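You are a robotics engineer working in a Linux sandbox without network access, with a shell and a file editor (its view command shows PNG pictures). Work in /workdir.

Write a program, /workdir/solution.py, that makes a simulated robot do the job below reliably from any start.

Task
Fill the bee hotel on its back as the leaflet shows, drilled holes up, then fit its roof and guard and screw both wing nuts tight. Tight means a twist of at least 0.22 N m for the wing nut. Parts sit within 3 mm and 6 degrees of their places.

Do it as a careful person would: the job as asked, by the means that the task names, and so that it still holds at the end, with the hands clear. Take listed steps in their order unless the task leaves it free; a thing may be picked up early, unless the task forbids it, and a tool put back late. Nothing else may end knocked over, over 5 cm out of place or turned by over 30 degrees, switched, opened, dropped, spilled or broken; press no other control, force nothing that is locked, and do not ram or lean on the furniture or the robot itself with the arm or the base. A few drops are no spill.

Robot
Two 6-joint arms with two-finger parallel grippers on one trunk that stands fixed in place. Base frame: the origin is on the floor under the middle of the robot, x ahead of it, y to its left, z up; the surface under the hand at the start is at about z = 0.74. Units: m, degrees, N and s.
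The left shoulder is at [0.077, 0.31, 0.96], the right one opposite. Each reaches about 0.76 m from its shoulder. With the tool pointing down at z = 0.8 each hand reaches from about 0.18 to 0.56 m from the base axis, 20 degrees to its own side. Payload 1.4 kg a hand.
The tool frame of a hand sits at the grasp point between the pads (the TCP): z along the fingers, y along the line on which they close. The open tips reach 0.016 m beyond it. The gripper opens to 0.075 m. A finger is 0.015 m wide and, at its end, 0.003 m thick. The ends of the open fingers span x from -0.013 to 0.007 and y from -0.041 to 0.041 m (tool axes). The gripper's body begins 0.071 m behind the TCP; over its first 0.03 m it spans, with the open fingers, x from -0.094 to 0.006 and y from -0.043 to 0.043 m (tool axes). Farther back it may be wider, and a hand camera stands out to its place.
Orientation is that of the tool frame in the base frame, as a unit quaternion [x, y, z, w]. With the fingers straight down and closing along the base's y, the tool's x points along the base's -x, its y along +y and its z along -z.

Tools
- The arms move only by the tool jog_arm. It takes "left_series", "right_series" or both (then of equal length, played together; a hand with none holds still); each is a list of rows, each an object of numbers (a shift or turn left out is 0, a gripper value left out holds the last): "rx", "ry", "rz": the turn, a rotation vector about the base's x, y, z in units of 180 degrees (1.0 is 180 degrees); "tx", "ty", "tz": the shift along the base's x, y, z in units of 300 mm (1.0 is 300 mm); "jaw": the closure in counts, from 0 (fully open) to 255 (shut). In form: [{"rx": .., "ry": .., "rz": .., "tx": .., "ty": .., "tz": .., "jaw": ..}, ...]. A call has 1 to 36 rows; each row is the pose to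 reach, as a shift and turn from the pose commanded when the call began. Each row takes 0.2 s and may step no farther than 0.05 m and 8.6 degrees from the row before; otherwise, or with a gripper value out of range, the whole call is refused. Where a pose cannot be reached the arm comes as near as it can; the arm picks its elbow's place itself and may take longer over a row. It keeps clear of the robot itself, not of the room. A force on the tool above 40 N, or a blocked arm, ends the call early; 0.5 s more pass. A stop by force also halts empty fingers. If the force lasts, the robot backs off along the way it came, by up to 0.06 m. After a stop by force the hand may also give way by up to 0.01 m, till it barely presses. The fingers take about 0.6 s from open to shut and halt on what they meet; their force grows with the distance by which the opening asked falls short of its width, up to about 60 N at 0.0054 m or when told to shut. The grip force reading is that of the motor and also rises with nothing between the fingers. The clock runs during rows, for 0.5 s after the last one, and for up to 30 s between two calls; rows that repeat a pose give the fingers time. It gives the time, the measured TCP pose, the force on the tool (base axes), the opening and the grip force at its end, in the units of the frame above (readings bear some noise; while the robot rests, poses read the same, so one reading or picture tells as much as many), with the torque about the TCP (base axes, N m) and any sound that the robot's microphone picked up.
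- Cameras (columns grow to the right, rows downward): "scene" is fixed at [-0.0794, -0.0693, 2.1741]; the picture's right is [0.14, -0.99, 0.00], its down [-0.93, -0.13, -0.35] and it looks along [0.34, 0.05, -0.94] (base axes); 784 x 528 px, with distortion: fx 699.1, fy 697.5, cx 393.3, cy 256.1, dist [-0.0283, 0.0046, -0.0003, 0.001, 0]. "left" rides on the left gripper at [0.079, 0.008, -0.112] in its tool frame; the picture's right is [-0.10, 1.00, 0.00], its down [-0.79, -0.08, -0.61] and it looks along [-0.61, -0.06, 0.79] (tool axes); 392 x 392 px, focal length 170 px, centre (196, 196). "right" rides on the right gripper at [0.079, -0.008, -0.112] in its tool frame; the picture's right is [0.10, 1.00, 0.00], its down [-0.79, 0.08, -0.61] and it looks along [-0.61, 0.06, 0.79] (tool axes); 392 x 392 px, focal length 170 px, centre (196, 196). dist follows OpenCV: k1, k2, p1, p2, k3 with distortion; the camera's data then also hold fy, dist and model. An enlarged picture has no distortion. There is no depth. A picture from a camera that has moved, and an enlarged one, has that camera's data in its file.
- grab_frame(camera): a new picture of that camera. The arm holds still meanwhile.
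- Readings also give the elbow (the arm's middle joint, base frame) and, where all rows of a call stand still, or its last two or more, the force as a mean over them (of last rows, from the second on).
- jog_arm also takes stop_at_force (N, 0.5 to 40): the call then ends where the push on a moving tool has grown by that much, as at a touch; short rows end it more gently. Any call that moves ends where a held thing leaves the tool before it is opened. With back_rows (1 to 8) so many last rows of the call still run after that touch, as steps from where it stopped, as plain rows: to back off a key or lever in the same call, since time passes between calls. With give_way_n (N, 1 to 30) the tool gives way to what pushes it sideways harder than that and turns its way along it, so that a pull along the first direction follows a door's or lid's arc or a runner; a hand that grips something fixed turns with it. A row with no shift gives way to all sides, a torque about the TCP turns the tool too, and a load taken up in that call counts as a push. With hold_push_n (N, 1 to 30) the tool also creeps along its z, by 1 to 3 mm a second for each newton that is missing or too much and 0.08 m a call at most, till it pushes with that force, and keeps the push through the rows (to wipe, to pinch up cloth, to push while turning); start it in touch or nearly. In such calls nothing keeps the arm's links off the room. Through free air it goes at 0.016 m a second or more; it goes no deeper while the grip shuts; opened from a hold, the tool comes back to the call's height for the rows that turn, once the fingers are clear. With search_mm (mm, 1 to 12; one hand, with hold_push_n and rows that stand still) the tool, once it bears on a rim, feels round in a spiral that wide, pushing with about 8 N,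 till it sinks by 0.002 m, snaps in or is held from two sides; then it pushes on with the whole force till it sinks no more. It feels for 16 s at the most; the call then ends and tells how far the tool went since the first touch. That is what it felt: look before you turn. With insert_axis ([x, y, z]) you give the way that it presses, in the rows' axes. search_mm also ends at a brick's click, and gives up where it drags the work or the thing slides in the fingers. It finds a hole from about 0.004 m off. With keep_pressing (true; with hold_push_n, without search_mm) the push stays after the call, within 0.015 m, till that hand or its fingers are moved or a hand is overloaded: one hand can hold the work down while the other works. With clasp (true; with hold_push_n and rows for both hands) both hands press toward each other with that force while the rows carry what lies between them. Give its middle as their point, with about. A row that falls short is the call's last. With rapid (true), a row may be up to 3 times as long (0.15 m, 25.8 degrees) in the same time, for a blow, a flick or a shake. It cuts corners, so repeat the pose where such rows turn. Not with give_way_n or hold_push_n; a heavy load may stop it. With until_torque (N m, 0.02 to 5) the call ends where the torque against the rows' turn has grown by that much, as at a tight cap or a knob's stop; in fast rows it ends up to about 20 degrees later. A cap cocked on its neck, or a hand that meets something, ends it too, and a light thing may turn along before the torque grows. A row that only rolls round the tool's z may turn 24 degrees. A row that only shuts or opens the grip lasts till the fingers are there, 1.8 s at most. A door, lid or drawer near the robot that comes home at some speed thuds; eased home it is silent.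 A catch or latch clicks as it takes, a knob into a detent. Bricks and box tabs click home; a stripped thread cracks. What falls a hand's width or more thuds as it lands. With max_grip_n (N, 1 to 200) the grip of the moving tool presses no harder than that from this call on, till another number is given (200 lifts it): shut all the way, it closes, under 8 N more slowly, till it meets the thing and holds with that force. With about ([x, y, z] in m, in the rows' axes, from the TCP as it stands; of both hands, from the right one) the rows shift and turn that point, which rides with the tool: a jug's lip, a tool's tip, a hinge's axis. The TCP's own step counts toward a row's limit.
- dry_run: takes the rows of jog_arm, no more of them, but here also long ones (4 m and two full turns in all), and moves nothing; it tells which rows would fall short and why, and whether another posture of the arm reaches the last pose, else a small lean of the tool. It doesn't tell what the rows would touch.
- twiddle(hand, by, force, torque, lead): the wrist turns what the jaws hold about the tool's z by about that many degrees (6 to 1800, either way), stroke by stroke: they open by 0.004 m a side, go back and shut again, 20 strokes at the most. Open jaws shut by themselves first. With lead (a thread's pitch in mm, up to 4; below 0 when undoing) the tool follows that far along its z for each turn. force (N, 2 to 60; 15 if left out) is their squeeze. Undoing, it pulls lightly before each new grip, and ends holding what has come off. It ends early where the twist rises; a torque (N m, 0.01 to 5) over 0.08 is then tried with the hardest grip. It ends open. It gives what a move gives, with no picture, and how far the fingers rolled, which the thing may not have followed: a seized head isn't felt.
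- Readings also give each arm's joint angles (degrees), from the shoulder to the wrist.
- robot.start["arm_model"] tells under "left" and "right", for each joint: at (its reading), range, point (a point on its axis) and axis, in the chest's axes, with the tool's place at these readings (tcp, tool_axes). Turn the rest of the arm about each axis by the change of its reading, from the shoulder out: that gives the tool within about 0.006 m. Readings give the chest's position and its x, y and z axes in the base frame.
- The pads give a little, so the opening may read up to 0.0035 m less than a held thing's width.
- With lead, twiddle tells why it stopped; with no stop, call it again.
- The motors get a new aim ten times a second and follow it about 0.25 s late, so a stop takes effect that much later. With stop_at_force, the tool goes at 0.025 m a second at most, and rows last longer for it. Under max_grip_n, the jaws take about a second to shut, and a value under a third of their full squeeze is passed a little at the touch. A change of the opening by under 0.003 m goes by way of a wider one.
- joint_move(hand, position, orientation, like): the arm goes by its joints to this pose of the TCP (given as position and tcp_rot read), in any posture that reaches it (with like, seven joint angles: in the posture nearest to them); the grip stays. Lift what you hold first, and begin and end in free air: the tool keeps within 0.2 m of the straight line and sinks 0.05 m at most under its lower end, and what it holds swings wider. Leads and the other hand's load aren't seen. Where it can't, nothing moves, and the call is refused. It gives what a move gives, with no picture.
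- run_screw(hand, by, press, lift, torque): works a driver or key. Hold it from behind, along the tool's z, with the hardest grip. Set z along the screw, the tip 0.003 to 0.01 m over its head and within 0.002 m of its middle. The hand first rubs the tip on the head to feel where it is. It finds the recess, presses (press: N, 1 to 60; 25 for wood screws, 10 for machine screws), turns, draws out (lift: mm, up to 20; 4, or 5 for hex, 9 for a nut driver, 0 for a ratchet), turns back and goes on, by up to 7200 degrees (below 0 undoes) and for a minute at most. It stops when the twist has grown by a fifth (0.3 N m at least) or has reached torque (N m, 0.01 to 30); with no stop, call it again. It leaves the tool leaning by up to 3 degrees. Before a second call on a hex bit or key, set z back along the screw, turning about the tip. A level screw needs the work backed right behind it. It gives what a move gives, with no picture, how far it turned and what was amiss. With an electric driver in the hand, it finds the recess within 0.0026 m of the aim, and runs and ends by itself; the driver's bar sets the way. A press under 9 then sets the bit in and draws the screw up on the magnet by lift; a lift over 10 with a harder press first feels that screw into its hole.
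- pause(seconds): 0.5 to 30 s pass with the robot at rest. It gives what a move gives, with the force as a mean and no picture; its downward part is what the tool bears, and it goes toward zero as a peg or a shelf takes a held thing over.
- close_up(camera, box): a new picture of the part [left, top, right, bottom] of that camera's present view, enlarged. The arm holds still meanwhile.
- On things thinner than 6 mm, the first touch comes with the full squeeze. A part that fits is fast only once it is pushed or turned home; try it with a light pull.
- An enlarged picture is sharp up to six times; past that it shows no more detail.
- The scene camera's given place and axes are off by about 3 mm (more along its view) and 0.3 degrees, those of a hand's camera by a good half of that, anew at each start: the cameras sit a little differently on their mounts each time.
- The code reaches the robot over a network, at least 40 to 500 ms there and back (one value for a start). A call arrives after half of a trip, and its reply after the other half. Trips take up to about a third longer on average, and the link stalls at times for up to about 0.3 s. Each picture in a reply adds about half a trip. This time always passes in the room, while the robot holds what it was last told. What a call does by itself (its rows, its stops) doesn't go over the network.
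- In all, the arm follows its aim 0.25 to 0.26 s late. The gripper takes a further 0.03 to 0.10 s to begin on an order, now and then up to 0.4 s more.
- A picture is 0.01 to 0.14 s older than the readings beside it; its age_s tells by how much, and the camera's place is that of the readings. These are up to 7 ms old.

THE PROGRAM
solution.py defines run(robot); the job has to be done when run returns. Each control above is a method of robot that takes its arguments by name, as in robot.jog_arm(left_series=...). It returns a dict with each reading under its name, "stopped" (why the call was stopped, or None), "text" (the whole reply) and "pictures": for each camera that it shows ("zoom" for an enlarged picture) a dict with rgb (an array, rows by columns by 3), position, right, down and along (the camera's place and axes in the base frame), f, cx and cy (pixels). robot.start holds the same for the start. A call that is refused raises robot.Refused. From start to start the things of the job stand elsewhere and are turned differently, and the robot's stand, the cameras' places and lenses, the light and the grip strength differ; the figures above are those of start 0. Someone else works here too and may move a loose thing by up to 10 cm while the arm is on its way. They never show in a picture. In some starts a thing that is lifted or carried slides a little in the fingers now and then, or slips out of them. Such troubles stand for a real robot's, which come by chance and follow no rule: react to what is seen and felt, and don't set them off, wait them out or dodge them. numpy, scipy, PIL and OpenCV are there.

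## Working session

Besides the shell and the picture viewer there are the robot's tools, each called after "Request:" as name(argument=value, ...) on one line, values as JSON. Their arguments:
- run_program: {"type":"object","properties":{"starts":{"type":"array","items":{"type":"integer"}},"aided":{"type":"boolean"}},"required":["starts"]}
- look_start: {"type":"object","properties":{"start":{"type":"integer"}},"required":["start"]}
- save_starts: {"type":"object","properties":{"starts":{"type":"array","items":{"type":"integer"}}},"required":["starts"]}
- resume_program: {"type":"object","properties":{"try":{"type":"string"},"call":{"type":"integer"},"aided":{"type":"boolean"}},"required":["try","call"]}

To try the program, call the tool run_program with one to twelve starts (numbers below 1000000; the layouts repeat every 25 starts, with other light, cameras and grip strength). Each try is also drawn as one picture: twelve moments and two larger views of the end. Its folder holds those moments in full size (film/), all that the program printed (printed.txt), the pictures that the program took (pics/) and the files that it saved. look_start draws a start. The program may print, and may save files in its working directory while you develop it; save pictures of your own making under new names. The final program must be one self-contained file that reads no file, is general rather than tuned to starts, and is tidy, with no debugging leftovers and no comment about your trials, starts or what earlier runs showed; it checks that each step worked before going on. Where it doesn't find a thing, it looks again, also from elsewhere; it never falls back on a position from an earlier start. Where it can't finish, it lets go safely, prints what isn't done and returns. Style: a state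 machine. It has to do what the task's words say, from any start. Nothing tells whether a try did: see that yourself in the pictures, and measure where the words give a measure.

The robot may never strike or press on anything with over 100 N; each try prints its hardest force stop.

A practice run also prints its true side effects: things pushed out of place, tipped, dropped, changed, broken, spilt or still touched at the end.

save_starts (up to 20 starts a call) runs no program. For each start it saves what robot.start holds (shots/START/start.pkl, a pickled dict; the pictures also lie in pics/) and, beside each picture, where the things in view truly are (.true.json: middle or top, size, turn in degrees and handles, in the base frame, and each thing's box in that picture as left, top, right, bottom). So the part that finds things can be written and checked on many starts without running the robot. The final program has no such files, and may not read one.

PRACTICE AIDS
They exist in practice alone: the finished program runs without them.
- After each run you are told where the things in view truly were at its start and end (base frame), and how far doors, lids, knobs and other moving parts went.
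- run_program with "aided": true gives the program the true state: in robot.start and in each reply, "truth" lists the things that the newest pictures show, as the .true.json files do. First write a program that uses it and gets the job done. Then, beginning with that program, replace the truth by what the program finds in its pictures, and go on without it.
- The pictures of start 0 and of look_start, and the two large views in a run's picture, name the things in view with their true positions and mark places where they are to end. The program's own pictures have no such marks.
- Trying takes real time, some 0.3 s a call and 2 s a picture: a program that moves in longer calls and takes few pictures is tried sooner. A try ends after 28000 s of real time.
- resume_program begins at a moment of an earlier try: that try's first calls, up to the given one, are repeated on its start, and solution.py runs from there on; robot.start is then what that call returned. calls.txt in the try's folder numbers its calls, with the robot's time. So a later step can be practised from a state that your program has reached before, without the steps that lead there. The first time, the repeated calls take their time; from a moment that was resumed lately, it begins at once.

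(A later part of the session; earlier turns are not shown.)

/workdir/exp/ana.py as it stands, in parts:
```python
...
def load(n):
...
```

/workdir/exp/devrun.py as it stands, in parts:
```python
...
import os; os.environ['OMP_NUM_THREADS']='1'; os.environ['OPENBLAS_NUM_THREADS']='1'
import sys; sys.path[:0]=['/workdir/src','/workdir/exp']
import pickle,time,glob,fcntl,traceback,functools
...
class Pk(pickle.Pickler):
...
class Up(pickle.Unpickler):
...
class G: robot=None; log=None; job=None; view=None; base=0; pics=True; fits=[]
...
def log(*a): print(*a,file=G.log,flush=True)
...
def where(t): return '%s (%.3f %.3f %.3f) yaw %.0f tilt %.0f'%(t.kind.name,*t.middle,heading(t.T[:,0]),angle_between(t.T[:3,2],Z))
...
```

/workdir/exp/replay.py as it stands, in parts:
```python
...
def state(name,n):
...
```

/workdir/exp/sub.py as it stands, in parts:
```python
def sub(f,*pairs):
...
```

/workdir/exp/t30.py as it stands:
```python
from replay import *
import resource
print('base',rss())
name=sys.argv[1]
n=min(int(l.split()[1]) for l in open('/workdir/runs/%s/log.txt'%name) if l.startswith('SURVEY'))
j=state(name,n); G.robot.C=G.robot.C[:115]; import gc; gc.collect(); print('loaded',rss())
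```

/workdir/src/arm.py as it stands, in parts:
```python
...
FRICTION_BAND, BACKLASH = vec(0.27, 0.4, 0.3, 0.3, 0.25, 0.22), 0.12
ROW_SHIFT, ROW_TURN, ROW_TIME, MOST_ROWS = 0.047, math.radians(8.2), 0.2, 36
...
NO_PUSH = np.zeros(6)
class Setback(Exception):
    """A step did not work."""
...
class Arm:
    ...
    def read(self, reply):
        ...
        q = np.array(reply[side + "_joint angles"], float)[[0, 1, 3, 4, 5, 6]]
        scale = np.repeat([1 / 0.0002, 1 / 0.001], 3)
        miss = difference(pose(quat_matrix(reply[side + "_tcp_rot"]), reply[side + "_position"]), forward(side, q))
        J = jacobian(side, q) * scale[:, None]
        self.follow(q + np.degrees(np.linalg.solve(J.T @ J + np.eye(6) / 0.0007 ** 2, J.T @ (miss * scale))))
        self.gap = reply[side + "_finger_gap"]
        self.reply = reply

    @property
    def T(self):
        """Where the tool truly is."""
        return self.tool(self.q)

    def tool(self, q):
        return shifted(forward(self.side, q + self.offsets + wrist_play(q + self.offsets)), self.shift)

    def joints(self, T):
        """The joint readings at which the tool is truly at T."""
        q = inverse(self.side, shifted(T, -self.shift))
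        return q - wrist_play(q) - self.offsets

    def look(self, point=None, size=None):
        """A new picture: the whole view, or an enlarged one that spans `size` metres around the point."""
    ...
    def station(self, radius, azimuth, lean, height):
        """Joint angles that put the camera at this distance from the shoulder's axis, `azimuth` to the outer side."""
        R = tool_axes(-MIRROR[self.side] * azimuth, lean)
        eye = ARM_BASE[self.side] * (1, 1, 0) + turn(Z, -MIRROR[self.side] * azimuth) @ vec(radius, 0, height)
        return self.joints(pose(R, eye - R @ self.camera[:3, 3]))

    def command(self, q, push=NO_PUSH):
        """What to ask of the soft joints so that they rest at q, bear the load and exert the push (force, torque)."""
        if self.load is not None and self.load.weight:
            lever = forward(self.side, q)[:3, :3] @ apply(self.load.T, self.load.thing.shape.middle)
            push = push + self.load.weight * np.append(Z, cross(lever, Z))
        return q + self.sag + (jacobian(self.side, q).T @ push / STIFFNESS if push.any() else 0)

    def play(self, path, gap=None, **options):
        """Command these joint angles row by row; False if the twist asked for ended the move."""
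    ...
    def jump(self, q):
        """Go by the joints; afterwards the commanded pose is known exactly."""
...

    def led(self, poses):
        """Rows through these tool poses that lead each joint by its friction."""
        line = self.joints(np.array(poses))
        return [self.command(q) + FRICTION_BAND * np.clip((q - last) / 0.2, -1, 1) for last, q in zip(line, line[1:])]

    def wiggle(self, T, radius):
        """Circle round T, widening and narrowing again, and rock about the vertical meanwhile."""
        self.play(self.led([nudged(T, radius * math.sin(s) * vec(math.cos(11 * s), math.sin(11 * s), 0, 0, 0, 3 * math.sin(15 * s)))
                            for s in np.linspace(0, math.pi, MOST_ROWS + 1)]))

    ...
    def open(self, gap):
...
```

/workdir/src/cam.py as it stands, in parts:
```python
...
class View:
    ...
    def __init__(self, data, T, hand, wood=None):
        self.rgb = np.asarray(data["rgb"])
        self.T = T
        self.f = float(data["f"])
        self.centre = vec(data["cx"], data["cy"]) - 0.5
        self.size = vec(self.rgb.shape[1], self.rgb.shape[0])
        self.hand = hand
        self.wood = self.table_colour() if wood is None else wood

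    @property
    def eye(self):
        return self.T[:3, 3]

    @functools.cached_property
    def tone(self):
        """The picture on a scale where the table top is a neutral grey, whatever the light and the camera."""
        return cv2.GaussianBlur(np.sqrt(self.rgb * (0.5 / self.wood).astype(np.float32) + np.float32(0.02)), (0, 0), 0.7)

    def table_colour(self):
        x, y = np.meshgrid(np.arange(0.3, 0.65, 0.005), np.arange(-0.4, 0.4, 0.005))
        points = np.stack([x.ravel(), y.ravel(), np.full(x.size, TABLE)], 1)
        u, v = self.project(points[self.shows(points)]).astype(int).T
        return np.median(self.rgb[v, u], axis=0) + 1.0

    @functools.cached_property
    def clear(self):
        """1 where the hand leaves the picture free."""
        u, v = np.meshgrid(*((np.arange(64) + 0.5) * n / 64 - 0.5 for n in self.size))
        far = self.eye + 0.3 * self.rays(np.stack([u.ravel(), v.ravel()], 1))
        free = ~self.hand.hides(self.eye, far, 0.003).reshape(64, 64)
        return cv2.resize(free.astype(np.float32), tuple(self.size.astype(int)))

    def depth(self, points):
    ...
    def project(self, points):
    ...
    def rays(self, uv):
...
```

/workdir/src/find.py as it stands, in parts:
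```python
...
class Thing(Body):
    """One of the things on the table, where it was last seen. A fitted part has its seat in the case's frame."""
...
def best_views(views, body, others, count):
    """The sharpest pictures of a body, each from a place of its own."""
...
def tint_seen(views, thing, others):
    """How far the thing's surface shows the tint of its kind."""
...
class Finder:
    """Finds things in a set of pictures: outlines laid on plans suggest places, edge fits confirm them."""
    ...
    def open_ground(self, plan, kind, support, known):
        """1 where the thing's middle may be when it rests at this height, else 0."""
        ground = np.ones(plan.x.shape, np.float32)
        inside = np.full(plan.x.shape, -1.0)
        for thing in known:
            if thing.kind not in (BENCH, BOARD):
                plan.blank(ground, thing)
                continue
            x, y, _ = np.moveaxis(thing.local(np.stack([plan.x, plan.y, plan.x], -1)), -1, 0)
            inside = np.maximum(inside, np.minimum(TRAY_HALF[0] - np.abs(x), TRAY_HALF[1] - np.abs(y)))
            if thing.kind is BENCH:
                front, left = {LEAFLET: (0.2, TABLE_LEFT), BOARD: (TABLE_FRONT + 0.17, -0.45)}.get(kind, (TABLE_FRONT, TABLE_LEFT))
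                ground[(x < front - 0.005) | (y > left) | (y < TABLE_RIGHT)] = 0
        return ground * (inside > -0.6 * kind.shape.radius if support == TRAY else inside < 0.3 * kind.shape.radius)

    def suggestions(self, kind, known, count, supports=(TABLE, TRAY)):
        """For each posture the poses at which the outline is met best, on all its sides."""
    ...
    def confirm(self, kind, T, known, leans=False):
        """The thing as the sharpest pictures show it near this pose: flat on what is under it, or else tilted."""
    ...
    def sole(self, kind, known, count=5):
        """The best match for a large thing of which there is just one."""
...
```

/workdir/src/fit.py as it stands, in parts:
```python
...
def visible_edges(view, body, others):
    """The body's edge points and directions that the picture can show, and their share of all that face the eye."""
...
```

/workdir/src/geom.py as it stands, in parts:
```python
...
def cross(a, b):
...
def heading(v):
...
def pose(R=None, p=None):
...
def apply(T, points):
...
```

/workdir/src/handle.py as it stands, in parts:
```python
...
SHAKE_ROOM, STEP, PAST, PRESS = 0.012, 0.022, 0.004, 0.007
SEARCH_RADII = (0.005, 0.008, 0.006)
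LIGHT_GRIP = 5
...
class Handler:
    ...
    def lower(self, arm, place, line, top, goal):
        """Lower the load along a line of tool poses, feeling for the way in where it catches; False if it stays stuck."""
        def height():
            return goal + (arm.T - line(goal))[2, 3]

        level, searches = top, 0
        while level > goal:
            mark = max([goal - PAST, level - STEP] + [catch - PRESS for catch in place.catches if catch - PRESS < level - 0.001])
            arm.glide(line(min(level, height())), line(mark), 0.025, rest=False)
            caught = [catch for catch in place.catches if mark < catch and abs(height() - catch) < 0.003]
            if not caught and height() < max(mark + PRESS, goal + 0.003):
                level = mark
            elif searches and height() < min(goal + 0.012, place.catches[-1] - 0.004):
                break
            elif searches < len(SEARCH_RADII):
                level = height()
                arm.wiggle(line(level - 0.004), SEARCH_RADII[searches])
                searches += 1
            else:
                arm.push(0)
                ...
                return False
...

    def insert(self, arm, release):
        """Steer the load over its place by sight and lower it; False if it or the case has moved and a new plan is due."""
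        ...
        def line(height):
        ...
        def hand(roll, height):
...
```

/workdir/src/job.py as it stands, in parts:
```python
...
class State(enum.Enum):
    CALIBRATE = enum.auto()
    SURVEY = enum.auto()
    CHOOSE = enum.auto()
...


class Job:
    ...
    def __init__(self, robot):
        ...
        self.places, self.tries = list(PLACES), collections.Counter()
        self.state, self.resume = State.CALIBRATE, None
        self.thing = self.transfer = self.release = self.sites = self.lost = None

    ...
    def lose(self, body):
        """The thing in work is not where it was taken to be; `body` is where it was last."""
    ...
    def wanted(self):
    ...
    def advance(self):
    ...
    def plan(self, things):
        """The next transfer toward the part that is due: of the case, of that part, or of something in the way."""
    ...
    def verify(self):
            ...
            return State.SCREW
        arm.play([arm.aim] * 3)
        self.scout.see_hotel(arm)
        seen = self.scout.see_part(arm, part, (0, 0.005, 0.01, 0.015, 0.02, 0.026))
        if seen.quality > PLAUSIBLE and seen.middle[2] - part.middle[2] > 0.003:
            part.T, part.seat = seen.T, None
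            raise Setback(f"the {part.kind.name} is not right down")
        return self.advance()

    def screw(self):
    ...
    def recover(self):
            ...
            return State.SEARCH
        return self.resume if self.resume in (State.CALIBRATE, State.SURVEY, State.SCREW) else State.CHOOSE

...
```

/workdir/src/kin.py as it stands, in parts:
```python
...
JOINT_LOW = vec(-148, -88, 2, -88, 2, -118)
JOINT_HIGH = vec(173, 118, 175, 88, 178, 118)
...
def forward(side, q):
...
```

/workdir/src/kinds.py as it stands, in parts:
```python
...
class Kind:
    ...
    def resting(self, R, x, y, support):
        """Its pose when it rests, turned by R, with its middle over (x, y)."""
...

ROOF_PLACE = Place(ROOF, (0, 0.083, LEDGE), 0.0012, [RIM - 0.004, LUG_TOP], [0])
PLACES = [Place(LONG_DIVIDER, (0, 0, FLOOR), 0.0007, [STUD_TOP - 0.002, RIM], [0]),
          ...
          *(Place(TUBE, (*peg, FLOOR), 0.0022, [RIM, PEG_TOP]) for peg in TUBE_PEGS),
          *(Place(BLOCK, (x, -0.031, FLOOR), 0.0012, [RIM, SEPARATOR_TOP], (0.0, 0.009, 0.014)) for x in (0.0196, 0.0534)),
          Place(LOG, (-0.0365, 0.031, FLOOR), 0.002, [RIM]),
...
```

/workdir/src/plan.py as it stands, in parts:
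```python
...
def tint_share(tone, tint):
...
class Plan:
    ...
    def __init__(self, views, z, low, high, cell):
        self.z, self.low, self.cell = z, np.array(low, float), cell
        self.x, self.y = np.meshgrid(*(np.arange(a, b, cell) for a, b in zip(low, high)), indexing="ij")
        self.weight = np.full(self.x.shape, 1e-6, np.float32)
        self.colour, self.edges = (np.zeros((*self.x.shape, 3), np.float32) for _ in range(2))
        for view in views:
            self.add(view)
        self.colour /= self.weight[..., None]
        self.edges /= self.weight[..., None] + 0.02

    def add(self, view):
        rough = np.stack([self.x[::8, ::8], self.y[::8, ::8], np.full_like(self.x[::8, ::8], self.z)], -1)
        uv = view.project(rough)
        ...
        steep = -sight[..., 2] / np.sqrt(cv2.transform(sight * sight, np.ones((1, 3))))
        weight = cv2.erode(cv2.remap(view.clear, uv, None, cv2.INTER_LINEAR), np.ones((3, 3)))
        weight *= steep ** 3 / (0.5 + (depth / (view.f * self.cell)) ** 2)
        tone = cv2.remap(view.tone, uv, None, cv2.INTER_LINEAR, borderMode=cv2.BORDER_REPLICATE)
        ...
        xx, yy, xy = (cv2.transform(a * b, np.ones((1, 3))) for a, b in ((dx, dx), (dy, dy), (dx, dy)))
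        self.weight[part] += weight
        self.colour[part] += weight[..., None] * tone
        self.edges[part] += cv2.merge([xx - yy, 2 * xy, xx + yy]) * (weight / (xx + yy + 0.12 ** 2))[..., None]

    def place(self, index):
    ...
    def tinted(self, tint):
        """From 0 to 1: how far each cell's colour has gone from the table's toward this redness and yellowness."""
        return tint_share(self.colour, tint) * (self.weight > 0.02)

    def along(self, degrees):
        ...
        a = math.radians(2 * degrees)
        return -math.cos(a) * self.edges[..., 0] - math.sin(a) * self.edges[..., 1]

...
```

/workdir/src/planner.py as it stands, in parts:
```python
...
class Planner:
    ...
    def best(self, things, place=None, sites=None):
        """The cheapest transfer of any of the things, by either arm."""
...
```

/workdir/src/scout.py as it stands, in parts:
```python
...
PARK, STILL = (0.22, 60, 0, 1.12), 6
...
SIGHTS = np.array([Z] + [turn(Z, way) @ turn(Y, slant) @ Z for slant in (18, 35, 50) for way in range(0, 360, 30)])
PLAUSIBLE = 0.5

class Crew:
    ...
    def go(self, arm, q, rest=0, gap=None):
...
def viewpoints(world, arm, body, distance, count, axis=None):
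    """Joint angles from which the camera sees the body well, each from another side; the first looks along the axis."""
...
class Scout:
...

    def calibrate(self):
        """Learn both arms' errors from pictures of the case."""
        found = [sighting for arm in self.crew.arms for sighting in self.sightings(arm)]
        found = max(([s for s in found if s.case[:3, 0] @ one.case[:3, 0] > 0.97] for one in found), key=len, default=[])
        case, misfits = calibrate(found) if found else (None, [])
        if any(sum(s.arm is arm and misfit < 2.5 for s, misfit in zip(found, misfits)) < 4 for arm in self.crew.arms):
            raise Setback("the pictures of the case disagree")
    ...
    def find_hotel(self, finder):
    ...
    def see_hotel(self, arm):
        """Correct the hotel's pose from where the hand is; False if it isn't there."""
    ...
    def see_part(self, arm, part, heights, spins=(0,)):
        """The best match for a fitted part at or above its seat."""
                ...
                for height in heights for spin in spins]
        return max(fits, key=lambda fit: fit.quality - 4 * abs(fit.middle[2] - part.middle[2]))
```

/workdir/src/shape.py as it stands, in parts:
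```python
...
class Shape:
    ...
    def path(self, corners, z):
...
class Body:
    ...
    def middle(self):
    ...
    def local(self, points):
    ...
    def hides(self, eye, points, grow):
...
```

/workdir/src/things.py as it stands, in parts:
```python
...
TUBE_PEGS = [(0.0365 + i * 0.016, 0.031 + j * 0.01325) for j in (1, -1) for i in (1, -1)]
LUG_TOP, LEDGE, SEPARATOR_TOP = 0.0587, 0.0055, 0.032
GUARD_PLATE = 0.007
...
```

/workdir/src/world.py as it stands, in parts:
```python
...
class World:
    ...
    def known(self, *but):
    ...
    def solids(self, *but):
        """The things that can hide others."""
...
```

```bash
cd /workdir; cat > /tmp/e1.py <<'EOF'
import sys; sys.path.insert(0,'/workdir/exp')
from sub import sub
sub('src/cam.py',
'''    @functools.cached_property
    def tone(self):
        """The picture on a scale where the table top is a neutral grey, whatever the light and the camera."""
        return cv2.GaussianBlur(np.sqrt(self.rgb * (0.5 / self.wood).astype(np.float32) + np.float32(0.02)), (0, 0), 0.7)
''','''    @property
    @functools.lru_cache(8)
    def tone(self):
        """The picture on a scale where the table top is a neutral grey, whatever the light and the camera."""
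        scale = np.sqrt(np.arange(256)[:, None, None] * 0.5 / self.wood + 0.02).astype(np.float32)
        return cv2.GaussianBlur(cv2.LUT(self.rgb, scale), (0, 0), 0.7)
''',
'self.rgb = np.asarray(data["rgb"])','self.rgb = np.ascontiguousarray(data["rgb"], np.uint8)',
'''        """1 where the hand leaves the picture free."""
        u, v = np.meshgrid(*((np.arange(64) + 0.5) * n / 64 - 0.5 for n in self.size))
        far = self.eye + 0.3 * self.rays(np.stack([u.ravel(), v.ravel()], 1))
        free = ~self.hand.hides(self.eye, far, 0.003).reshape(64, 64)
        return cv2.resize(free.astype(np.float32), tuple(self.size.astype(int)))
''','''        """1 where the hand leaves the picture free."""
        u, v = np.meshgrid(*((np.arange(64) + 0.5) * n / 64 - 0.5 for n in self.size))
        far = self.eye + 0.3 * self.rays(np.stack([u.ravel(), v.ravel()], 1))
        return (~self.hand.hides(self.eye, far, 0.003)).reshape(64, 64).astype(np.float32)
''')
sub('src/plan.py',
'''        self.x, self.y = np.meshgrid(*(np.arange(a, b, cell) for a, b in zip(low, high)), indexing="ij")
        self.weight = np.full(self.x.shape, 1e-6, np.float32)
        self.colour, self.edges = (np.zeros((*self.x.shape, 3), np.float32) for _ in range(2))
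        for view in views:
            self.add(view)
        self.colour /= self.weight[..., None]
        self.edges /= self.weight[..., None] + 0.02

    def add(self, view):
''','''        self.x, self.y = np.meshgrid(*(np.arange(a, b, cell) for a, b in zip(low, high)), indexing="ij", copy=False)
        weight, colour, edges = (np.zeros((*self.x.shape, layers), np.float32) for layers in (1, 3, 2))
        for view in views:
            self.add(view, weight, colour, edges)
        self.colour = (colour / (weight + 1e-6) * (weight > 0.02)).astype(np.float16)
        self.edges = (edges / (weight + 0.02)).astype(np.float16)

    def add(self, view, total, colour, edges):
''',
'''        weight = cv2.erode(cv2.remap(view.clear, uv, None, cv2.INTER_LINEAR), np.ones((3, 3)))
''','''        clear = cv2.resize(view.clear, view.rgb.shape[1::-1])
        weight = cv2.erode(cv2.remap(clear, uv, None, cv2.INTER_LINEAR), np.ones((3, 3)))
''',
'''        self.weight[part] += weight
        self.colour[part] += weight[..., None] * tone
        self.edges[part] += cv2.merge([xx - yy, 2 * xy, xx + yy]) * (weight / (xx + yy + 0.12 ** 2))[..., None]
''','''        total[part] += weight[..., None]
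        colour[part] += weight[..., None] * tone
        edges[part] += cv2.merge([xx - yy, 2 * xy]) * (weight / (xx + yy + 0.12 ** 2))[..., None]
''',
'return tint_share(self.colour, tint) * (self.weight > 0.02)','return tint_share(self.colour.astype(np.float32), tint)',
'return -math.cos(a) * self.edges[..., 0] - math.sin(a) * self.edges[..., 1]','return cv2.transform(self.edges.astype(np.float32), -vec([math.cos(a), math.sin(a)]))')
sub('src/find.py',
'''        inside = np.full(plan.x.shape, -1.0)
''','''        inside = -ground
''',
'''            x, y, _ = np.moveaxis(thing.local(np.stack([plan.x, plan.y, plan.x], -1)), -1, 0)
''','''            x, y = (np.float32(a * plan.x[:, :1] + c) + np.float32(b * plan.y[:1]) for a, b, _, c in inv(thing.T)[:2])
''')
sub('src/things.py','LUG_TOP, LEDGE, SEPARATOR_TOP = 0.0587, 0.0055, 0.032','LUG_TOP, SEPARATOR_TOP = 0.0587, 0.032')
sub('src/kinds.py','(0, 0.083, LEDGE)','(0, 0.083, 0)','(0.0, 0.009, 0.014))','(0.0, 0.009, 0.014, 0.0165))')
sub('src/arm.py',
'''        return self.joints(pose(R, eye - R @ self.camera[:3, 3]))

    def command(self, q, push=NO_PUSH):
        """What to ask of the soft joints so that they rest at q, bear the load and exert the push (force, torque)."""
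        if self.load is not None and self.load.weight:
            lever = forward(self.side, q)[:3, :3] @ apply(self.load.T, self.load.thing.shape.middle)
            push = push + self.load.weight * np.append(Z, cross(lever, Z))
''','''        return np.clip(self.joints(pose(R, eye - R @ self.camera[:3, 3])), JOINT_LOW + 1, JOINT_HIGH - 1)

    def command(self, q, push=NO_PUSH, bearing=0.0):
        """What to ask of the soft joints so that they rest at q and exert the push (force, torque).

        They carry the load, or let it press on its support with `bearing` newtons."""
        if self.load is not None:
            lever = forward(self.side, q)[:3, :3] @ apply(self.load.T, self.load.thing.shape.middle)
            push = push + (self.load.weight - bearing) * np.append(Z, cross(lever, Z))
''',
'''    def led(self, poses):
''','''    def led(self, poses, bearing=0.0):
''',
'return [self.command(q) + FRICTION_BAND * np.clip((q - last) / 0.2, -1, 1) for last, q in zip(line, line[1:])]',
'''return [self.command(q, bearing=bearing) + FRICTION_BAND * np.clip((q - last) / 0.2, -1, 1)
                for last, q in zip(line, line[1:])]''',
'''    def wiggle(self, T, radius):
        """Circle round T, widening and narrowing again, and rock about the vertical meanwhile."""
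''','''    def wiggle(self, T, radius, bearing):
        """Let the load bear down and circle round T, widening and narrowing again, rocking about the vertical."""
''',
'''                            for s in np.linspace(0, math.pi, MOST_ROWS + 1)]))''','''                            for s in np.linspace(0, math.pi, MOST_ROWS + 1)], bearing))''')
sub('src/handle.py',
'SEARCH_RADII = (0.005, 0.008, 0.006)','SEARCH_RADII, SEARCH_BEARING = (0.005, 0.0075, 0.006), 1.3',
'arm.wiggle(line(level - 0.004), SEARCH_RADII[searches])','arm.wiggle(line(level), SEARCH_RADII[searches], SEARCH_BEARING)')
sub('src/job.py',
'''    CALIBRATE = enum.auto()
''','''    START = enum.auto()
    CALIBRATE = enum.auto()
''',
'State.CALIBRATE, None','State.START, None',
'''    def calibrate(self):
        for arm in self.crew.arms:
            arm.jump(arm.station(*PARK))
        self.crew.active = None
        self.scout.calibrate()
''','''    def start(self):
        for arm in self.crew.arms:
            try:
                arm.jump(arm.station(*PARK))
            except self.robot.Refused:
                self.crew.go(arm, arm.station(*PARK))
        return State.CALIBRATE

    def calibrate(self):
        self.scout.calibrate()
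''',
'(State.CALIBRATE, State.SURVEY, State.SCREW)','(State.START, State.CALIBRATE, State.SURVEY, State.SCREW)',
'''        arm.play([arm.aim] * 3)
        self.scout.see_hotel(arm)
        seen = self.scout.see_part(arm, part, (0, 0.005, 0.01, 0.015, 0.02, 0.026))
        if seen.quality > PLAUSIBLE and seen.middle[2] - part.middle[2] > 0.003:
            part.T, part.seat = seen.T, None
            raise Setback(f"the {part.kind.name} is not right down")
        return self.advance()
''','''        seen = self.scout.check_seat(arm, part)
        if seen is None:
            return self.lose(part)
        if seen.middle[2] - part.middle[2] > SEATED:
            part.T, part.seat = seen.T, None
            raise Setback(f"the {part.kind.name} is not right down")
        return self.advance()
''')
sub('src/scout.py','PLAUSIBLE = 0.5','PLAUSIBLE, SEATED = 0.5, 0.003',
'''        return max(fits, key=lambda fit: fit.quality - 4 * abs(fit.middle[2] - part.middle[2]))
''','''        return max(fits, key=lambda fit: fit.quality - 4 * abs(fit.middle[2] - part.middle[2]))

    def check_seat(self, arm, part):
        """A fitted part as it is seen, None if it isn't. Only if it doesn't seem seated are other sides looked at."""
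        found = []
        for q in [None, *viewpoints(self.world, arm, part, 0.2 + part.shape.radius, 2)]:
            if q is None:
                arm.play([arm.aim] * 3)
            else:
                self.crew.go(arm, q, STILL)
            if not self.see_hotel(arm):
                continue
            seen = self.see_part(arm, part, (0, 0.005, 0.01, 0.015, 0.02, 0.026))
            if seen.quality > 0.9 * PLAUSIBLE:
                if seen.middle[2] - part.middle[2] <= SEATED:
                    return seen
                found.append(seen)
        return max(found, key=lambda fit: fit.quality, default=None)
''')
EOF
python /tmp/e1.py && time python exp/t30.py 027_start33 | cut -c1-1200; grep found runs/027_start33/log.txt | head -1 | cut -c1-1200
```

```text
base (86, 45)
loaded (126, 45)
    again 112 q0.92 60 [-0.2 -0.4 -0.4  0.   0.1  0. ]
    found tray(0.521 0.342 t0 q0.56), leaflet(0.808 0.452 t0 q0.74), board(0.513 -0.205 t0 q0.59), guard(0.420 -0.189 t3 q0.85), roof(0.661 -0.303 t1 q0.82), cane(0.459 0.236 t0 q0.98), tube(0.330 0.267 t0 q0.96), cane(0.331 0.354 t0 q0.96), cane(0.523 0.424 t0 q0.96), tube(0.375 0.133 t0 q0.95), cane(0.476 0.491 t0 q0.94), cane(0.381 -0.011 t0 q0.93), divider(0.599 0.394 t0 q0.91), tube(0.585 0.198 t0 q0.90), log(0.689 0.017 t0 q0.90), cane(0.440 0.196 t0 q0.90), block(0.519 0.255 t0 q0.90), block(0.537 0.568 t0 q0.88), divider(0.654 0.395 t0 q0.80), nut(0.551 -0.347 t0 q0.69) missing {'nesting tube': 1, 'wing nut': 1} 40s
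after (263, 50) ['VmHWM:\t  270008 kB\n']
    found tray(0.520 0.342 t0 q0.55), leaflet(0.808 0.452 t0 q0.74), board(0.513 -0.205 t0 q0.59), guard(0.420 -0.189 t3 q0.85), roof(0.661 -0.303 t1 q0.82), cane(0.459 0.236 t0 q0.98), tube(0.330 0.267 t0 q0.96), cane(0.331 0.354 t0 q0.96), cane(0.523 0.424 t0 q0.96), tube(0.375 0.133 t0 q0.95), cane(0.476 0.491 t0 q0.94), cane(0.381 -0.011 t0 q0.93), tube(0.583 0.199 t1 q0.92), divider(0.599 0.394 t0 q0.91), log(0.688 0.017 t0 q0.90), cane(0.440 0.196 t0 q0.90), block(0.519 0.255 t0 q0.90), block(0.537 0.568 t0 q0.88), divider(0.654 0.395 t1 q0.80), nut(0.551 -0.347 t0 q0.69) missing {'nesting tube': 1, 'wing nut': 1} 40s
real	0m47.033s
user	0m46.362s
sys	0m0.318s
```

```bash
cd /workdir; ls runs/027_start33/ runs/027_start33/ov | head -30; for s in 33 56 7; do grep -a found runs/027_start$s/log.txt | sed -E 's/.*(nut[^)]*\)).*missing/\1 missing/' | cut -c1-200; done; ls shots/8; cat shots/8/pics/*scene.true.json | head -c 1500
```

```text
runs/027_start33/:
calls.pkl
calls.txt
film
film.png
log.txt
ov
pics
printed.txt
solution.py
st

runs/027_start33/ov:
0112_plan.jpg
0116_again0.jpg
0116_again1.jpg
0119_glance.jpg
0125_load.jpg
0134_again0.jpg
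0134_again1.jpg
0137_glance.jpg
0143_load.jpg
0154_again0.jpg
0154_again1.jpg
0154_again2.jpg
0157_glance.jpg
0166_load.jpg
0174_again0.jpg
0174_again1.jpg
0182_plan.jpg
nut(0.551 -0.347 t0 q0.69) missing {'nesting tube': 1, 'wing nut': 1} 40s
    found  missing {'wing nut': 1} 2s
nut(0.334 -0.486 t0 q0.87) missing {'wing nut': 1} 48s
    found log(0.786 0.287 t0 q0.87) missing {'wing nut': 1} 2s
nut(0.442 -0.495 t0 q0.74) missing {'bamboo cane': 1, 'wing nut': 1} 40s
pics
start.pkl
{"time_s": 0.0, "things": [{"name": "hotel case", "centre": [0.493, 0.079, 0.787], "size": [0.17, 0.157, 0.094], "yaw": -91.0, "tilt": 0, "foot_top_z": [0.74, 0.834], "box": [357, 197, 433, 277]}, {"name": "long divider", "centre": [0.655, 0.39, 0.777], "size": [0.147, 0.008, 0.058], "yaw": -90.0, "tilt": 0, "foot_top_z": [0.748, 0.806], "box": [431, 145, 445, 189]}, {"name": "short divider", "centre": [0.6, 0.39, 0.777], "size": [0.125, 0.008, 0.058], "yaw": -90.0, "tilt": 0, "foot_top_z": [0.748, 0.806], "box": [413, 148, 424, 188]}, {"name": "bamboo cane", "centre": [0.44, 0.194, 0.777], "size": [0.018, 0.018, 0.058], "yaw": -167.0, "tilt": 0, "foot_top_z": [0.748, 0.806], "box": [363, 199, 370, 206]}, {"name": "bamboo cane", "centre": [0.474, 0.484, 0.777], "size": [0.018, 0.018, 0.058], "yaw": -7.0, "tilt": 0, "foot_top_z": [0.748, 0.806], "box": [366, 144, 372, 164]}, {"name": "bamboo cane", "centre": [0.524, 0.42, 0.777], "size": [0.018, 0.018, 0.058], "yaw": 20.0, "tilt": 0, "foot_top_z": [0.748, 0.806], "box": [386, 153, 392, 174]}, {"name": "bamboo cane", "centre": [0.459, 0.234, 0.777], "size": [0.018, 0.018, 0.058], "yaw": -138.0, "tilt": 0, "foot_top_z": [0.748, 0.806], "box": [369, 190, 376, 206]}, {"name": "bamboo cane", "centre": [0.332, 0.352, 0.769], "size": [0.018, 0.018, 0.058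], "yaw": -17.0, "tilt": 0, "foot_top_z": [0.74, 0.798], "box": [317, 185, 324, 191]}, {"name": "bamboo cane", "centre": [0.38, -0.011, 0.769], "size": [0.018, 0.018, 0.058], "yaw": -
```

```bash
cd /workdir; python - <<'EOF'
import cv2, numpy as np
ims=[cv2.imread(f) for f in ['runs/027_start33/ov/0112_plan.jpg']+__import__('glob').glob('runs/027_start56/ov/01[01]*_plan.jpg')[:1]+__import__('glob').glob('runs/027_start7/ov/01[01]*_plan.jpg')[:1]]
print([i.shape for i in ims])
cv2.imwrite('v/a.png',np.vstack([i[:440] for i in ims]))
EOF
```

```text
[(467, 987, 3), (467, 987, 3), (467, 987, 3)]
```

View /workdir/v/a.png

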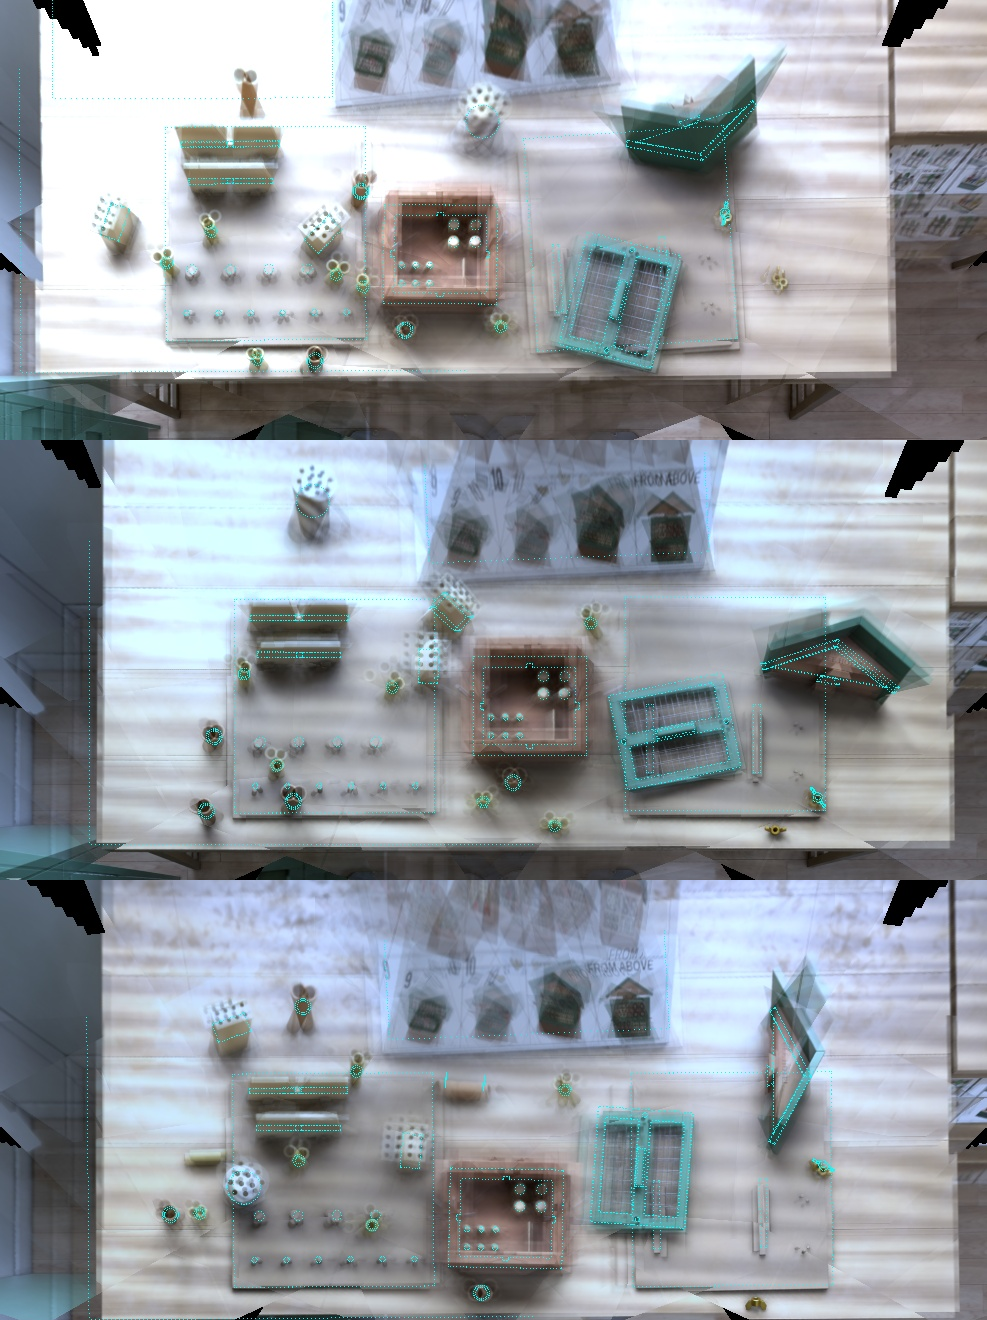

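```bash
cd /workdir; cat > exp/sv.py <<'EOF'
from replay import *
import copy
def dataset(name):
    """(job, views) of the first survey of a recorded run"""
    f='/workdir/v/sv_%s.pkl'%name
    if not os.path.exists(f):
        n=min(int(l.split()[1]) for l in open('/workdir/runs/%s/log.txt'%name) if l.startswith('SURVEY'))
        j=state(name,n); views=[]; R=G.robot; G.log=None
        for c in R.C[n:]:
            if c[0]=='close_up':
                a=next(a for a in j.crew.arms if a.side==c[1]['camera']); views.append(a.view(c[2]['pictures']['zoom']))
                if len(views)==60: break
            elif 'left_position' in c[2]:
                for a in j.crew.arms:
                    if a.side+'_series' in c[1]: a.read(c[2])
        for a in j.crew.arms: a.lens=dict(a.lens)
        Pk(open(f,'wb')).dump((j,views))
    G.robot=G.robot or object(); G.log=sys.stdout; G.pics=False
    G.job,views=Up(open(f,'rb')).load(); return G.job,views
def detect(j,views):
    world=j.world; finder=Finder(views); j.scout.find_hotel(finder)
    for kind in (BENCH,LEAFLET,BOARD): world.things.append(finder.sole(kind,world.known()))
    j.scout.add(finder,j.wanted()); return finder
if __name__=='__main__':
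    for s in sys.argv[1:]:
        j,v=dataset(s); print(s,len(v))
EOF
python exp/sv.py 027_start{0,26,52,78,30,56,7,33,59,10,36} 2>&1 | tail -12; grep -c SURVEY runs/027_start4/log.txt
cat > exp/t31.py <<'EOF'
from sv import *
name=sys.argv[1]; j,views=dataset(name); w=j.world
finder=Finder(views)
w.things.append(finder.sole(BENCH,w.known()))
for sc,T in finder.suggestions(LEAFLET,w.known(),5): print('leaflet',round(sc,2),T[:2,3].round(3).tolist(),round(heading(T[:,0])),'q%.2f'%finder.confirm(LEAFLET,T,w.known()).quality)
for k in (LEAFLET,BOARD,GUARD,ROOF): w.things.append(finder.sole(k,w.known()))
for sc,T in finder.suggestions(NUT,w.known(),8):
    t=finder.confirm(NUT,T,w.known()); print('nut %.2f'%sc,where(Thing(NUT,T)),'q%.2f'%t.quality,where(t),len(best_views(views,t,w.solids(),4)))
EOF
(python exp/t31.py 027_start33 > /tmp/a.txt 2>&1 &) ; python exp/t31.py 027_start56; sleep 2; cat /tmp/a.txt
```

```text
027_start0 60
027_start26 60
027_start52 60
027_start78 60
027_start30 60
027_start56 60
027_start7 60
027_start33 60
027_start59 60
027_start10 60
027_start36 60
0
leaflet 0.67 [0.697, -0.111] 2 q0.93
leaflet 0.66 [0.697, -0.102] 2 q0.90
leaflet 0.65 [0.697, -0.12] 2 q0.92
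leaflet 0.65 [0.699, -0.152] 2 q0.66
leaflet 0.65 [0.699, -0.143] 2 q0.65
nut 0.90 wing nut (0.289 -0.425 0.750) yaw 84 tilt 0 q0.00 wing nut (0.289 -0.425 0.750) yaw 84 tilt 0 1
nut 0.78 wing nut (0.334 -0.486 0.758) yaw 36 tilt 0 q0.87 wing nut (0.334 -0.486 0.758) yaw 35 tilt 0 3
nut 0.58 wing nut (0.382 0.324 0.758) yaw 0 tilt 0 q0.31 wing nut (0.382 0.323 0.758) yaw 2 tilt 0 4
nut 0.54 wing nut (0.518 0.375 0.758) yaw 156 tilt 0 q0.38 wing nut (0.518 0.374 0.758) yaw 153 tilt 0 4
nut 0.52 wing nut (0.534 0.370 0.758) yaw 156 tilt 0 q0.15 wing nut (0.536 0.370 0.758) yaw 156 tilt 0 4
nut 0.50 wing nut (0.497 0.151 0.758) yaw 168 tilt 0 q0.30 wing nut (0.496 0.152 0.758) yaw 170 tilt 0 4
nut 0.49 wing nut (0.595 -0.146 0.750) yaw 24 tilt 0 q0.38 wing nut (0.593 -0.147 0.750) yaw 21 tilt 0 4
nut 0.44 wing nut (0.325 0.015 0.750) yaw 144 tilt 0 q0.27 wing nut (0.325 0.014 0.750) yaw 140 tilt 0 4
nut 0.58 wing nut (0.289 -0.429 0.747) yaw -45 tilt 107 q0.00 wing nut (0.289 -0.429 0.747) yaw -45 tilt 107 1
nut 0.48 wing nut (0.331 -0.485 0.755) yaw -105 tilt 107 q0.41 wing nut (0.329 -0.486 0.755) yaw -104 tilt 107 3
nut 0.45 wing nut (0.290 -0.422 0.747) yaw -150 tilt 107 q0.00 wing nut (0.290 -0.422 0.747) yaw -150 tilt 107 1
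nut 0.45 wing nut (0.338 -0.488 0.755) yaw 75 tilt 107 q0.43 wing nut (0.338 -0.487 0.755) yaw 80 tilt 107 3
nut 0.42 wing nut (0.534 0.373 0.755) yaw 180 tilt 107 q0.15 wing nut (0.534 0.373 0.755) yaw -178 tilt 107 4
nut 0.40 wing nut (0.383 0.325 0.755) yaw -165 tilt 107 q0.28 wing nut (0.383 0.325 0.755) yaw -169 tilt 107 4
nut 0.40 wing nut (0.290 -0.437 0.747) yaw -90 tilt 107 q0.00 wing nut (0.290 -0.437 0.747) yaw -90 tilt 107 1
nut 0.39 wing nut (0.522 0.377 0.755) yaw 135 tilt 107 q0.32 wing nut (0.523 0.377 0.755) yaw 133 tilt 107 4
leaflet 0.67 [0.724, 0.499] 0 q0.58
leaflet 0.66 [0.724, 0.484] 0 q0.56
leaflet 0.65 [0.724, 0.453] 0 q0.74
leaflet 0.65 [0.724, 0.475] 0 q0.59
leaflet 0.65 [0.724, 0.466] 0 q0.70
nut 0.56 wing nut (0.524 0.425 0.758) yaw 12 tilt 0 q0.36 wing nut (0.523 0.425 0.758) yaw 12 tilt 0 4
nut 0.53 wing nut (0.331 0.357 0.750) yaw 72 tilt 0 q0.38 wing nut (0.331 0.357 0.750) yaw 65 tilt 0 3
nut 0.53 wing nut (0.473 0.490 0.750) yaw 48 tilt 0 q0.41 wing nut (0.474 0.491 0.750) yaw 51 tilt 0 4
nut 0.53 wing nut (0.473 0.490 0.758) yaw 48 tilt 0 q0.41 wing nut (0.471 0.488 0.758) yaw 50 tilt 0 4
nut 0.52 wing nut (0.455 0.237 0.758) yaw 132 tilt 0 q0.39 wing nut (0.455 0.236 0.758) yaw 127 tilt 0 4
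nut 0.50 wing nut (0.540 0.429 0.758) yaw 48 tilt 0 q0.20 wing nut (0.540 0.428 0.758) yaw 51 tilt 0 4
nut 0.49 wing nut (0.466 0.486 0.750) yaw 48 tilt 0 q0.24 wing nut (0.466 0.487 0.750) yaw 56 tilt 0 4
nut 0.49 wing nut (0.466 0.486 0.758) yaw 48 tilt 0 q0.34 wing nut (0.465 0.486 0.758) yaw 52 tilt 0 4
nut 0.47 wing nut (0.461 -0.434 0.747) yaw 45 tilt 107 q0.42 wing nut (0.460 -0.434 0.747) yaw 33 tilt 107 4
nut 0.46 wing nut (0.460 -0.426 0.747) yaw 135 tilt 107 q0.37 wing nut (0.460 -0.428 0.747) yaw 137 tilt 107 4
nut 0.43 wing nut (0.466 0.237 0.755) yaw -165 tilt 107 q0.37 wing nut (0.465 0.236 0.755) yaw -167 tilt 107 4
nut 0.43 wing nut (0.537 0.425 0.755) yaw -30 tilt 107 q0.23 wing nut (0.537 0.425 0.755) yaw -29 tilt 107 4
nut 0.42 wing nut (0.347 0.349 0.747) yaw -45 tilt 107 q0.18 wing nut (0.347 0.348 0.747) yaw -47 tilt 107 4
nut 0.42 wing nut (0.323 0.359 0.747) yaw 150 tilt 107 q0.19 wing nut (0.323 0.358 0.747) yaw 144 tilt 107 2
nut 0.40 wing nut (0.551 -0.344 0.755) yaw -135 tilt 107 q0.19 wing nut (0.551 -0.345 0.755) yaw -137 tilt 107 4
nut 0.39 wing nut (0.457 0.237 0.755) yaw 120 tilt 107 q0.32 wing nut (0.458 0.237 0.756) yaw 122 tilt 107 4
```

```bash
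cd /workdir; cat >> exp/sv.py <<'EOF'
def crops(views,body,size=0.07,count=4,bodies=(),px=240):
    out=[]
    for v in best_views(views,body,[],count):
        u=v.project(body.middle); h=v.f*size/2/v.depth(body.middle); k=px/(2*h)
        M=np.array([[k,0,px/2-k*u[0]],[0,k,px/2-k*u[1]]]); im=cv2.warpAffine(v.rgb,M,(px,px),flags=cv2.INTER_CUBIC)
        for b in bodies:
            for p in v.project(apply(b.T,visible_edges(v,b,[])[0])): cv2.circle(im,(int((k*p[0]+M[0,2])*16),int((k*p[1]+M[1,2])*16)),14,(255,0,0),-1,cv2.LINE_AA,4)
        out.append(im[...,::-1])
    while len(out)<count: out.append(np.zeros((px,px,3),np.uint8))
    return np.hstack(out)
EOF
cat > exp/t32.py <<'EOF'
from sv import *
rows=[]
for name,k,p in (('027_start33',NUT,(.46,-.433)),('027_start33',NUT,(.551,-.347)),('027_start7',NUT,(.235,-.395)),('027_start7',CANE,(.455,.43))):
    j,views=dataset(name); rows.append(crops(views,Thing(k,k.resting(UPRIGHT,*p,TABLE)),.07 if k is NUT else .12))
cv2.imwrite('v/a.png',np.vstack(rows))
EOF
python exp/t32.py
```

```text
(no output)
```

View /workdir/v/a.png

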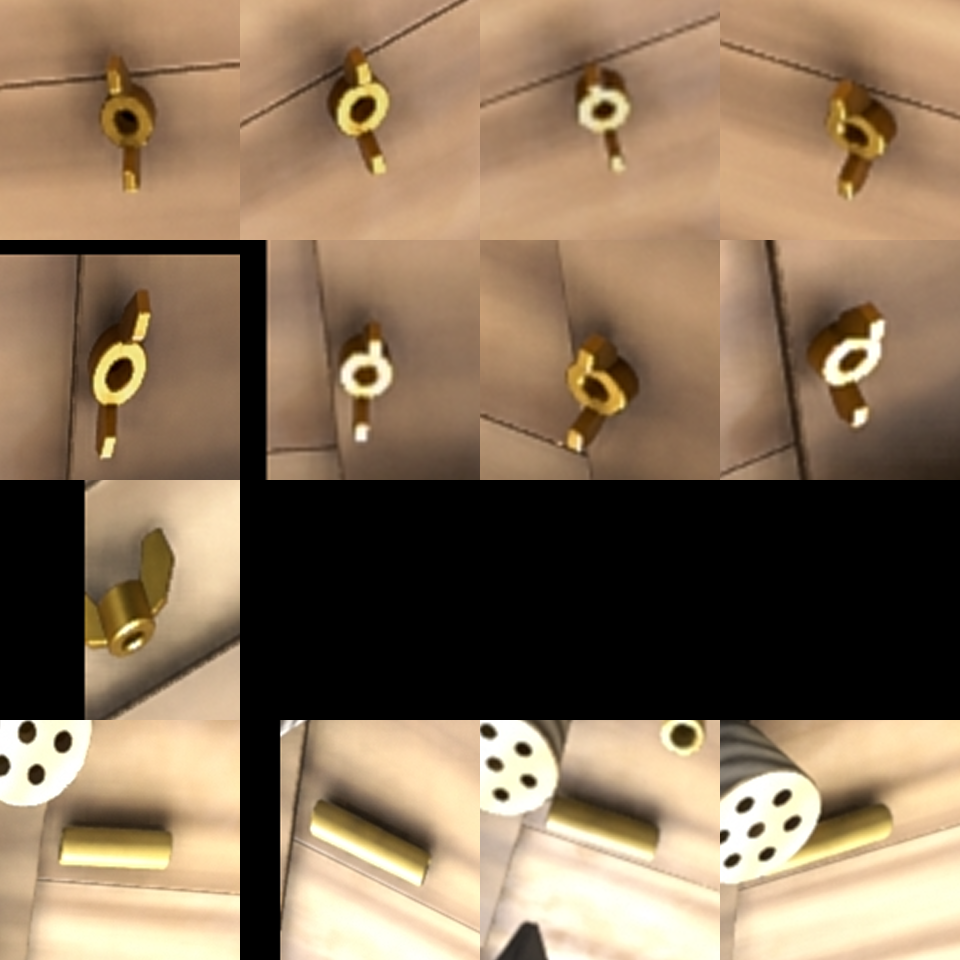

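```bash
cd /workdir; cat > exp/t33.py <<'EOF'
from sv import *
rows=[]
for name,k,p in (('027_start33',NUT,(.46,-.433)),('027_start33',NUT,(.551,-.347)),('027_start7',NUT,(.235,-.395)),('027_start7',CANE,(.455,.43))):
    j,views=dataset(name); f=Finder(views,vec(*p)-.05,vec(*p)+.05); best=None
    for sc,T in f.suggestions(k,[],3):
        t=f.confirm(k,T,[]); vs=best_views(views,t,[],4)
        print(name,'%.2f'%sc,where(Thing(k,T)),'q%.2f'%t.quality,'tint %.2f'%tint_seen(vs,t,[]),where(t),len(vs))
        if best is None or t.quality>best.quality: best=t
    for v in best_views(views,best,[],4):
        P=apply(best.T,visible_edges(v,best,[])[0]); u,w=v.project(best.middle+.75*(P-best.middle)).astype(int).T
        r,g,b=np.log(v.tone[w,u]+.01).T; print('   tint',np.round([np.median(r-g),np.median(g-b),np.median(g)],2).tolist(),v.wood)
    rows.append(crops(views,best,.07 if k is NUT else .12,bodies=[best]))
cv2.imwrite('v/a.png',np.vstack(rows))
EOF
python exp/t33.py
```

```text
027_start33 0.48 wing nut (0.458 -0.430 0.750) yaw 132 tilt 0 q0.42 tint 0.52 wing nut (0.457 -0.430 0.750) yaw 139 tilt 0 4
027_start33 0.38 wing nut (0.451 -0.432 0.750) yaw 48 tilt 0 q0.33 tint 0.48 wing nut (0.453 -0.432 0.750) yaw 50 tilt 0 4
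027_start33 0.25 wing nut (0.466 -0.432 0.750) yaw 0 tilt 0 q0.55 tint 0.62 wing nut (0.465 -0.432 0.750) yaw -4 tilt 0 4
027_start33 0.46 wing nut (0.461 -0.435 0.747) yaw 45 tilt 107 q0.41 tint 0.49 wing nut (0.461 -0.434 0.747) yaw 33 tilt 107 4
027_start33 0.46 wing nut (0.460 -0.426 0.747) yaw 135 tilt 107 q0.38 tint 0.51 wing nut (0.459 -0.427 0.747) yaw 134 tilt 107 4
027_start33 0.31 wing nut (0.454 -0.433 0.747) yaw -45 tilt 107 q0.27 tint 0.42 wing nut (0.454 -0.435 0.747) yaw -44 tilt 107 4
   tint [0.07000000029802322, 0.33000001311302185, -0.46000000834465027] [146. 120.  91.]
   tint [0.009999999776482582, 0.12999999523162842, -0.28999999165534973] [146. 120.  91.]
   tint [-0.009999999776482582, 0.019999999552965164, -0.20000000298023224] [146. 120.  91.]
   tint [0.05999999865889549, 0.3100000023841858, -0.4000000059604645] [146. 120.  91.]
027_start33 0.49 wing nut (0.550 -0.349 0.750) yaw 156 tilt 0 q0.35 tint 0.44 wing nut (0.551 -0.350 0.750) yaw 154 tilt 0 4
027_start33 0.34 wing nut (0.540 -0.349 0.750) yaw 108 tilt 0 q0.07 tint 0.20 wing nut (0.541 -0.349 0.750) yaw 111 tilt 0 4
027_start33 0.29 wing nut (0.564 -0.349 0.750) yaw 168 tilt 0 q0.39 tint 0.43 wing nut (0.563 -0.350 0.750) yaw 164 tilt 0 4
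027_start33 0.39 wing nut (0.552 -0.343 0.747) yaw -135 tilt 107 q0.20 tint 0.32 wing nut (0.551 -0.343 0.747) yaw -130 tilt 107 4
027_start33 0.32 wing nut (0.559 -0.344 0.747) yaw 120 tilt 107 q0.29 tint 0.36 wing nut (0.558 -0.344 0.747) yaw 120 tilt 107 4
027_start33 0.31 wing nut (0.544 -0.341 0.747) yaw 150 tilt 107 q0.16 tint 0.32 wing nut (0.545 -0.341 0.747) yaw 155 tilt 107 4
   tint [0.019999999552965164, 0.11999999731779099, -0.3499999940395355] [146. 120.  91.]
   tint [0.019999999552965164, 0.009999999776482582, -0.3199999928474426] [146. 120.  91.]
   tint [0.05000000074505806, 0.30000001192092896, -0.41999998688697815] [146. 120.  91.]
   tint [0.009999999776482582, -0.019999999552965164, -0.3400000035762787] [146. 120.  91.]
027_start7 0.60 wing nut (0.233 -0.405 0.750) yaw 72 tilt 0 q0.00 tint 0.69 wing nut (0.233 -0.405 0.750) yaw 72 tilt 0 1
027_start7 0.57 wing nut (0.237 -0.396 0.750) yaw 36 tilt 0 q0.00 tint 0.66 wing nut (0.237 -0.396 0.750) yaw 36 tilt 0 1
027_start7 0.51 wing nut (0.233 -0.385 0.750) yaw 108 tilt 0 q0.00 tint 0.69 wing nut (0.233 -0.385 0.750) yaw 108 tilt 0 1
027_start7 0.92 wing nut (0.234 -0.396 0.747) yaw -90 tilt 107 q0.00 tint 0.75 wing nut (0.234 -0.396 0.747) yaw -90 tilt 107 1
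027_start7 0.52 wing nut (0.240 -0.389 0.747) yaw 165 tilt 107 q0.00 tint 0.70 wing nut (0.240 -0.389 0.747) yaw 165 tilt 107 1
027_start7 0.50 wing nut (0.231 -0.403 0.747) yaw -135 tilt 107 q0.00 tint 0.68 wing nut (0.231 -0.403 0.747) yaw -135 tilt 107 1
   tint [0.05000000074505806, 0.33000001311302185, -0.49000000953674316] [175. 152. 121.]
027_start7 0.20 bamboo cane (0.413 0.391 0.769) yaw 0 tilt 0 q0.03 tint 0.07 bamboo cane (0.410 0.392 0.769) yaw -0 tilt 0 4
027_start7 0.11 bamboo cane (0.449 0.401 0.769) yaw 0 tilt 0 q-0.05 tint 0.14 bamboo cane (0.447 0.402 0.769) yaw -0 tilt 0 4
027_start7 0.11 bamboo cane (0.436 0.428 0.769) yaw 0 tilt 0 q0.01 tint 0.34 bamboo cane (0.437 0.427 0.769) yaw 0 tilt 0 4
027_start7 0.72 bamboo cane (0.456 0.431 0.749) yaw 96 tilt 90 q0.47 tint 0.52 bamboo cane (0.456 0.432 0.749) yaw 92 tilt 90 4
027_start7 0.44 bamboo cane (0.464 0.432 0.749) yaw 108 tilt 90 q0.36 tint 0.51 bamboo cane (0.463 0.432 0.749) yaw -68 tilt 90 4
027_start7 0.39 bamboo cane (0.458 0.439 0.749) yaw 72 tilt 90 q0.41 tint 0.54 bamboo cane (0.461 0.432 0.747) yaw 40 tilt 89 4
   tint [0.03999999910593033, 0.12999999523162842, -0.6499999761581421] [187. 161. 128.]
   tint [0.019999999552965164, 0.17000000178813934, -0.6600000262260437] [187. 161. 128.]
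   tint [0.029999999329447746, 0.1599999964237213, -0.6899999976158142] [187. 161. 128.]
   tint [-0.019999999552965164, 0.029999999329447746, -0.46000000834465027] [187. 161. 128.]
```

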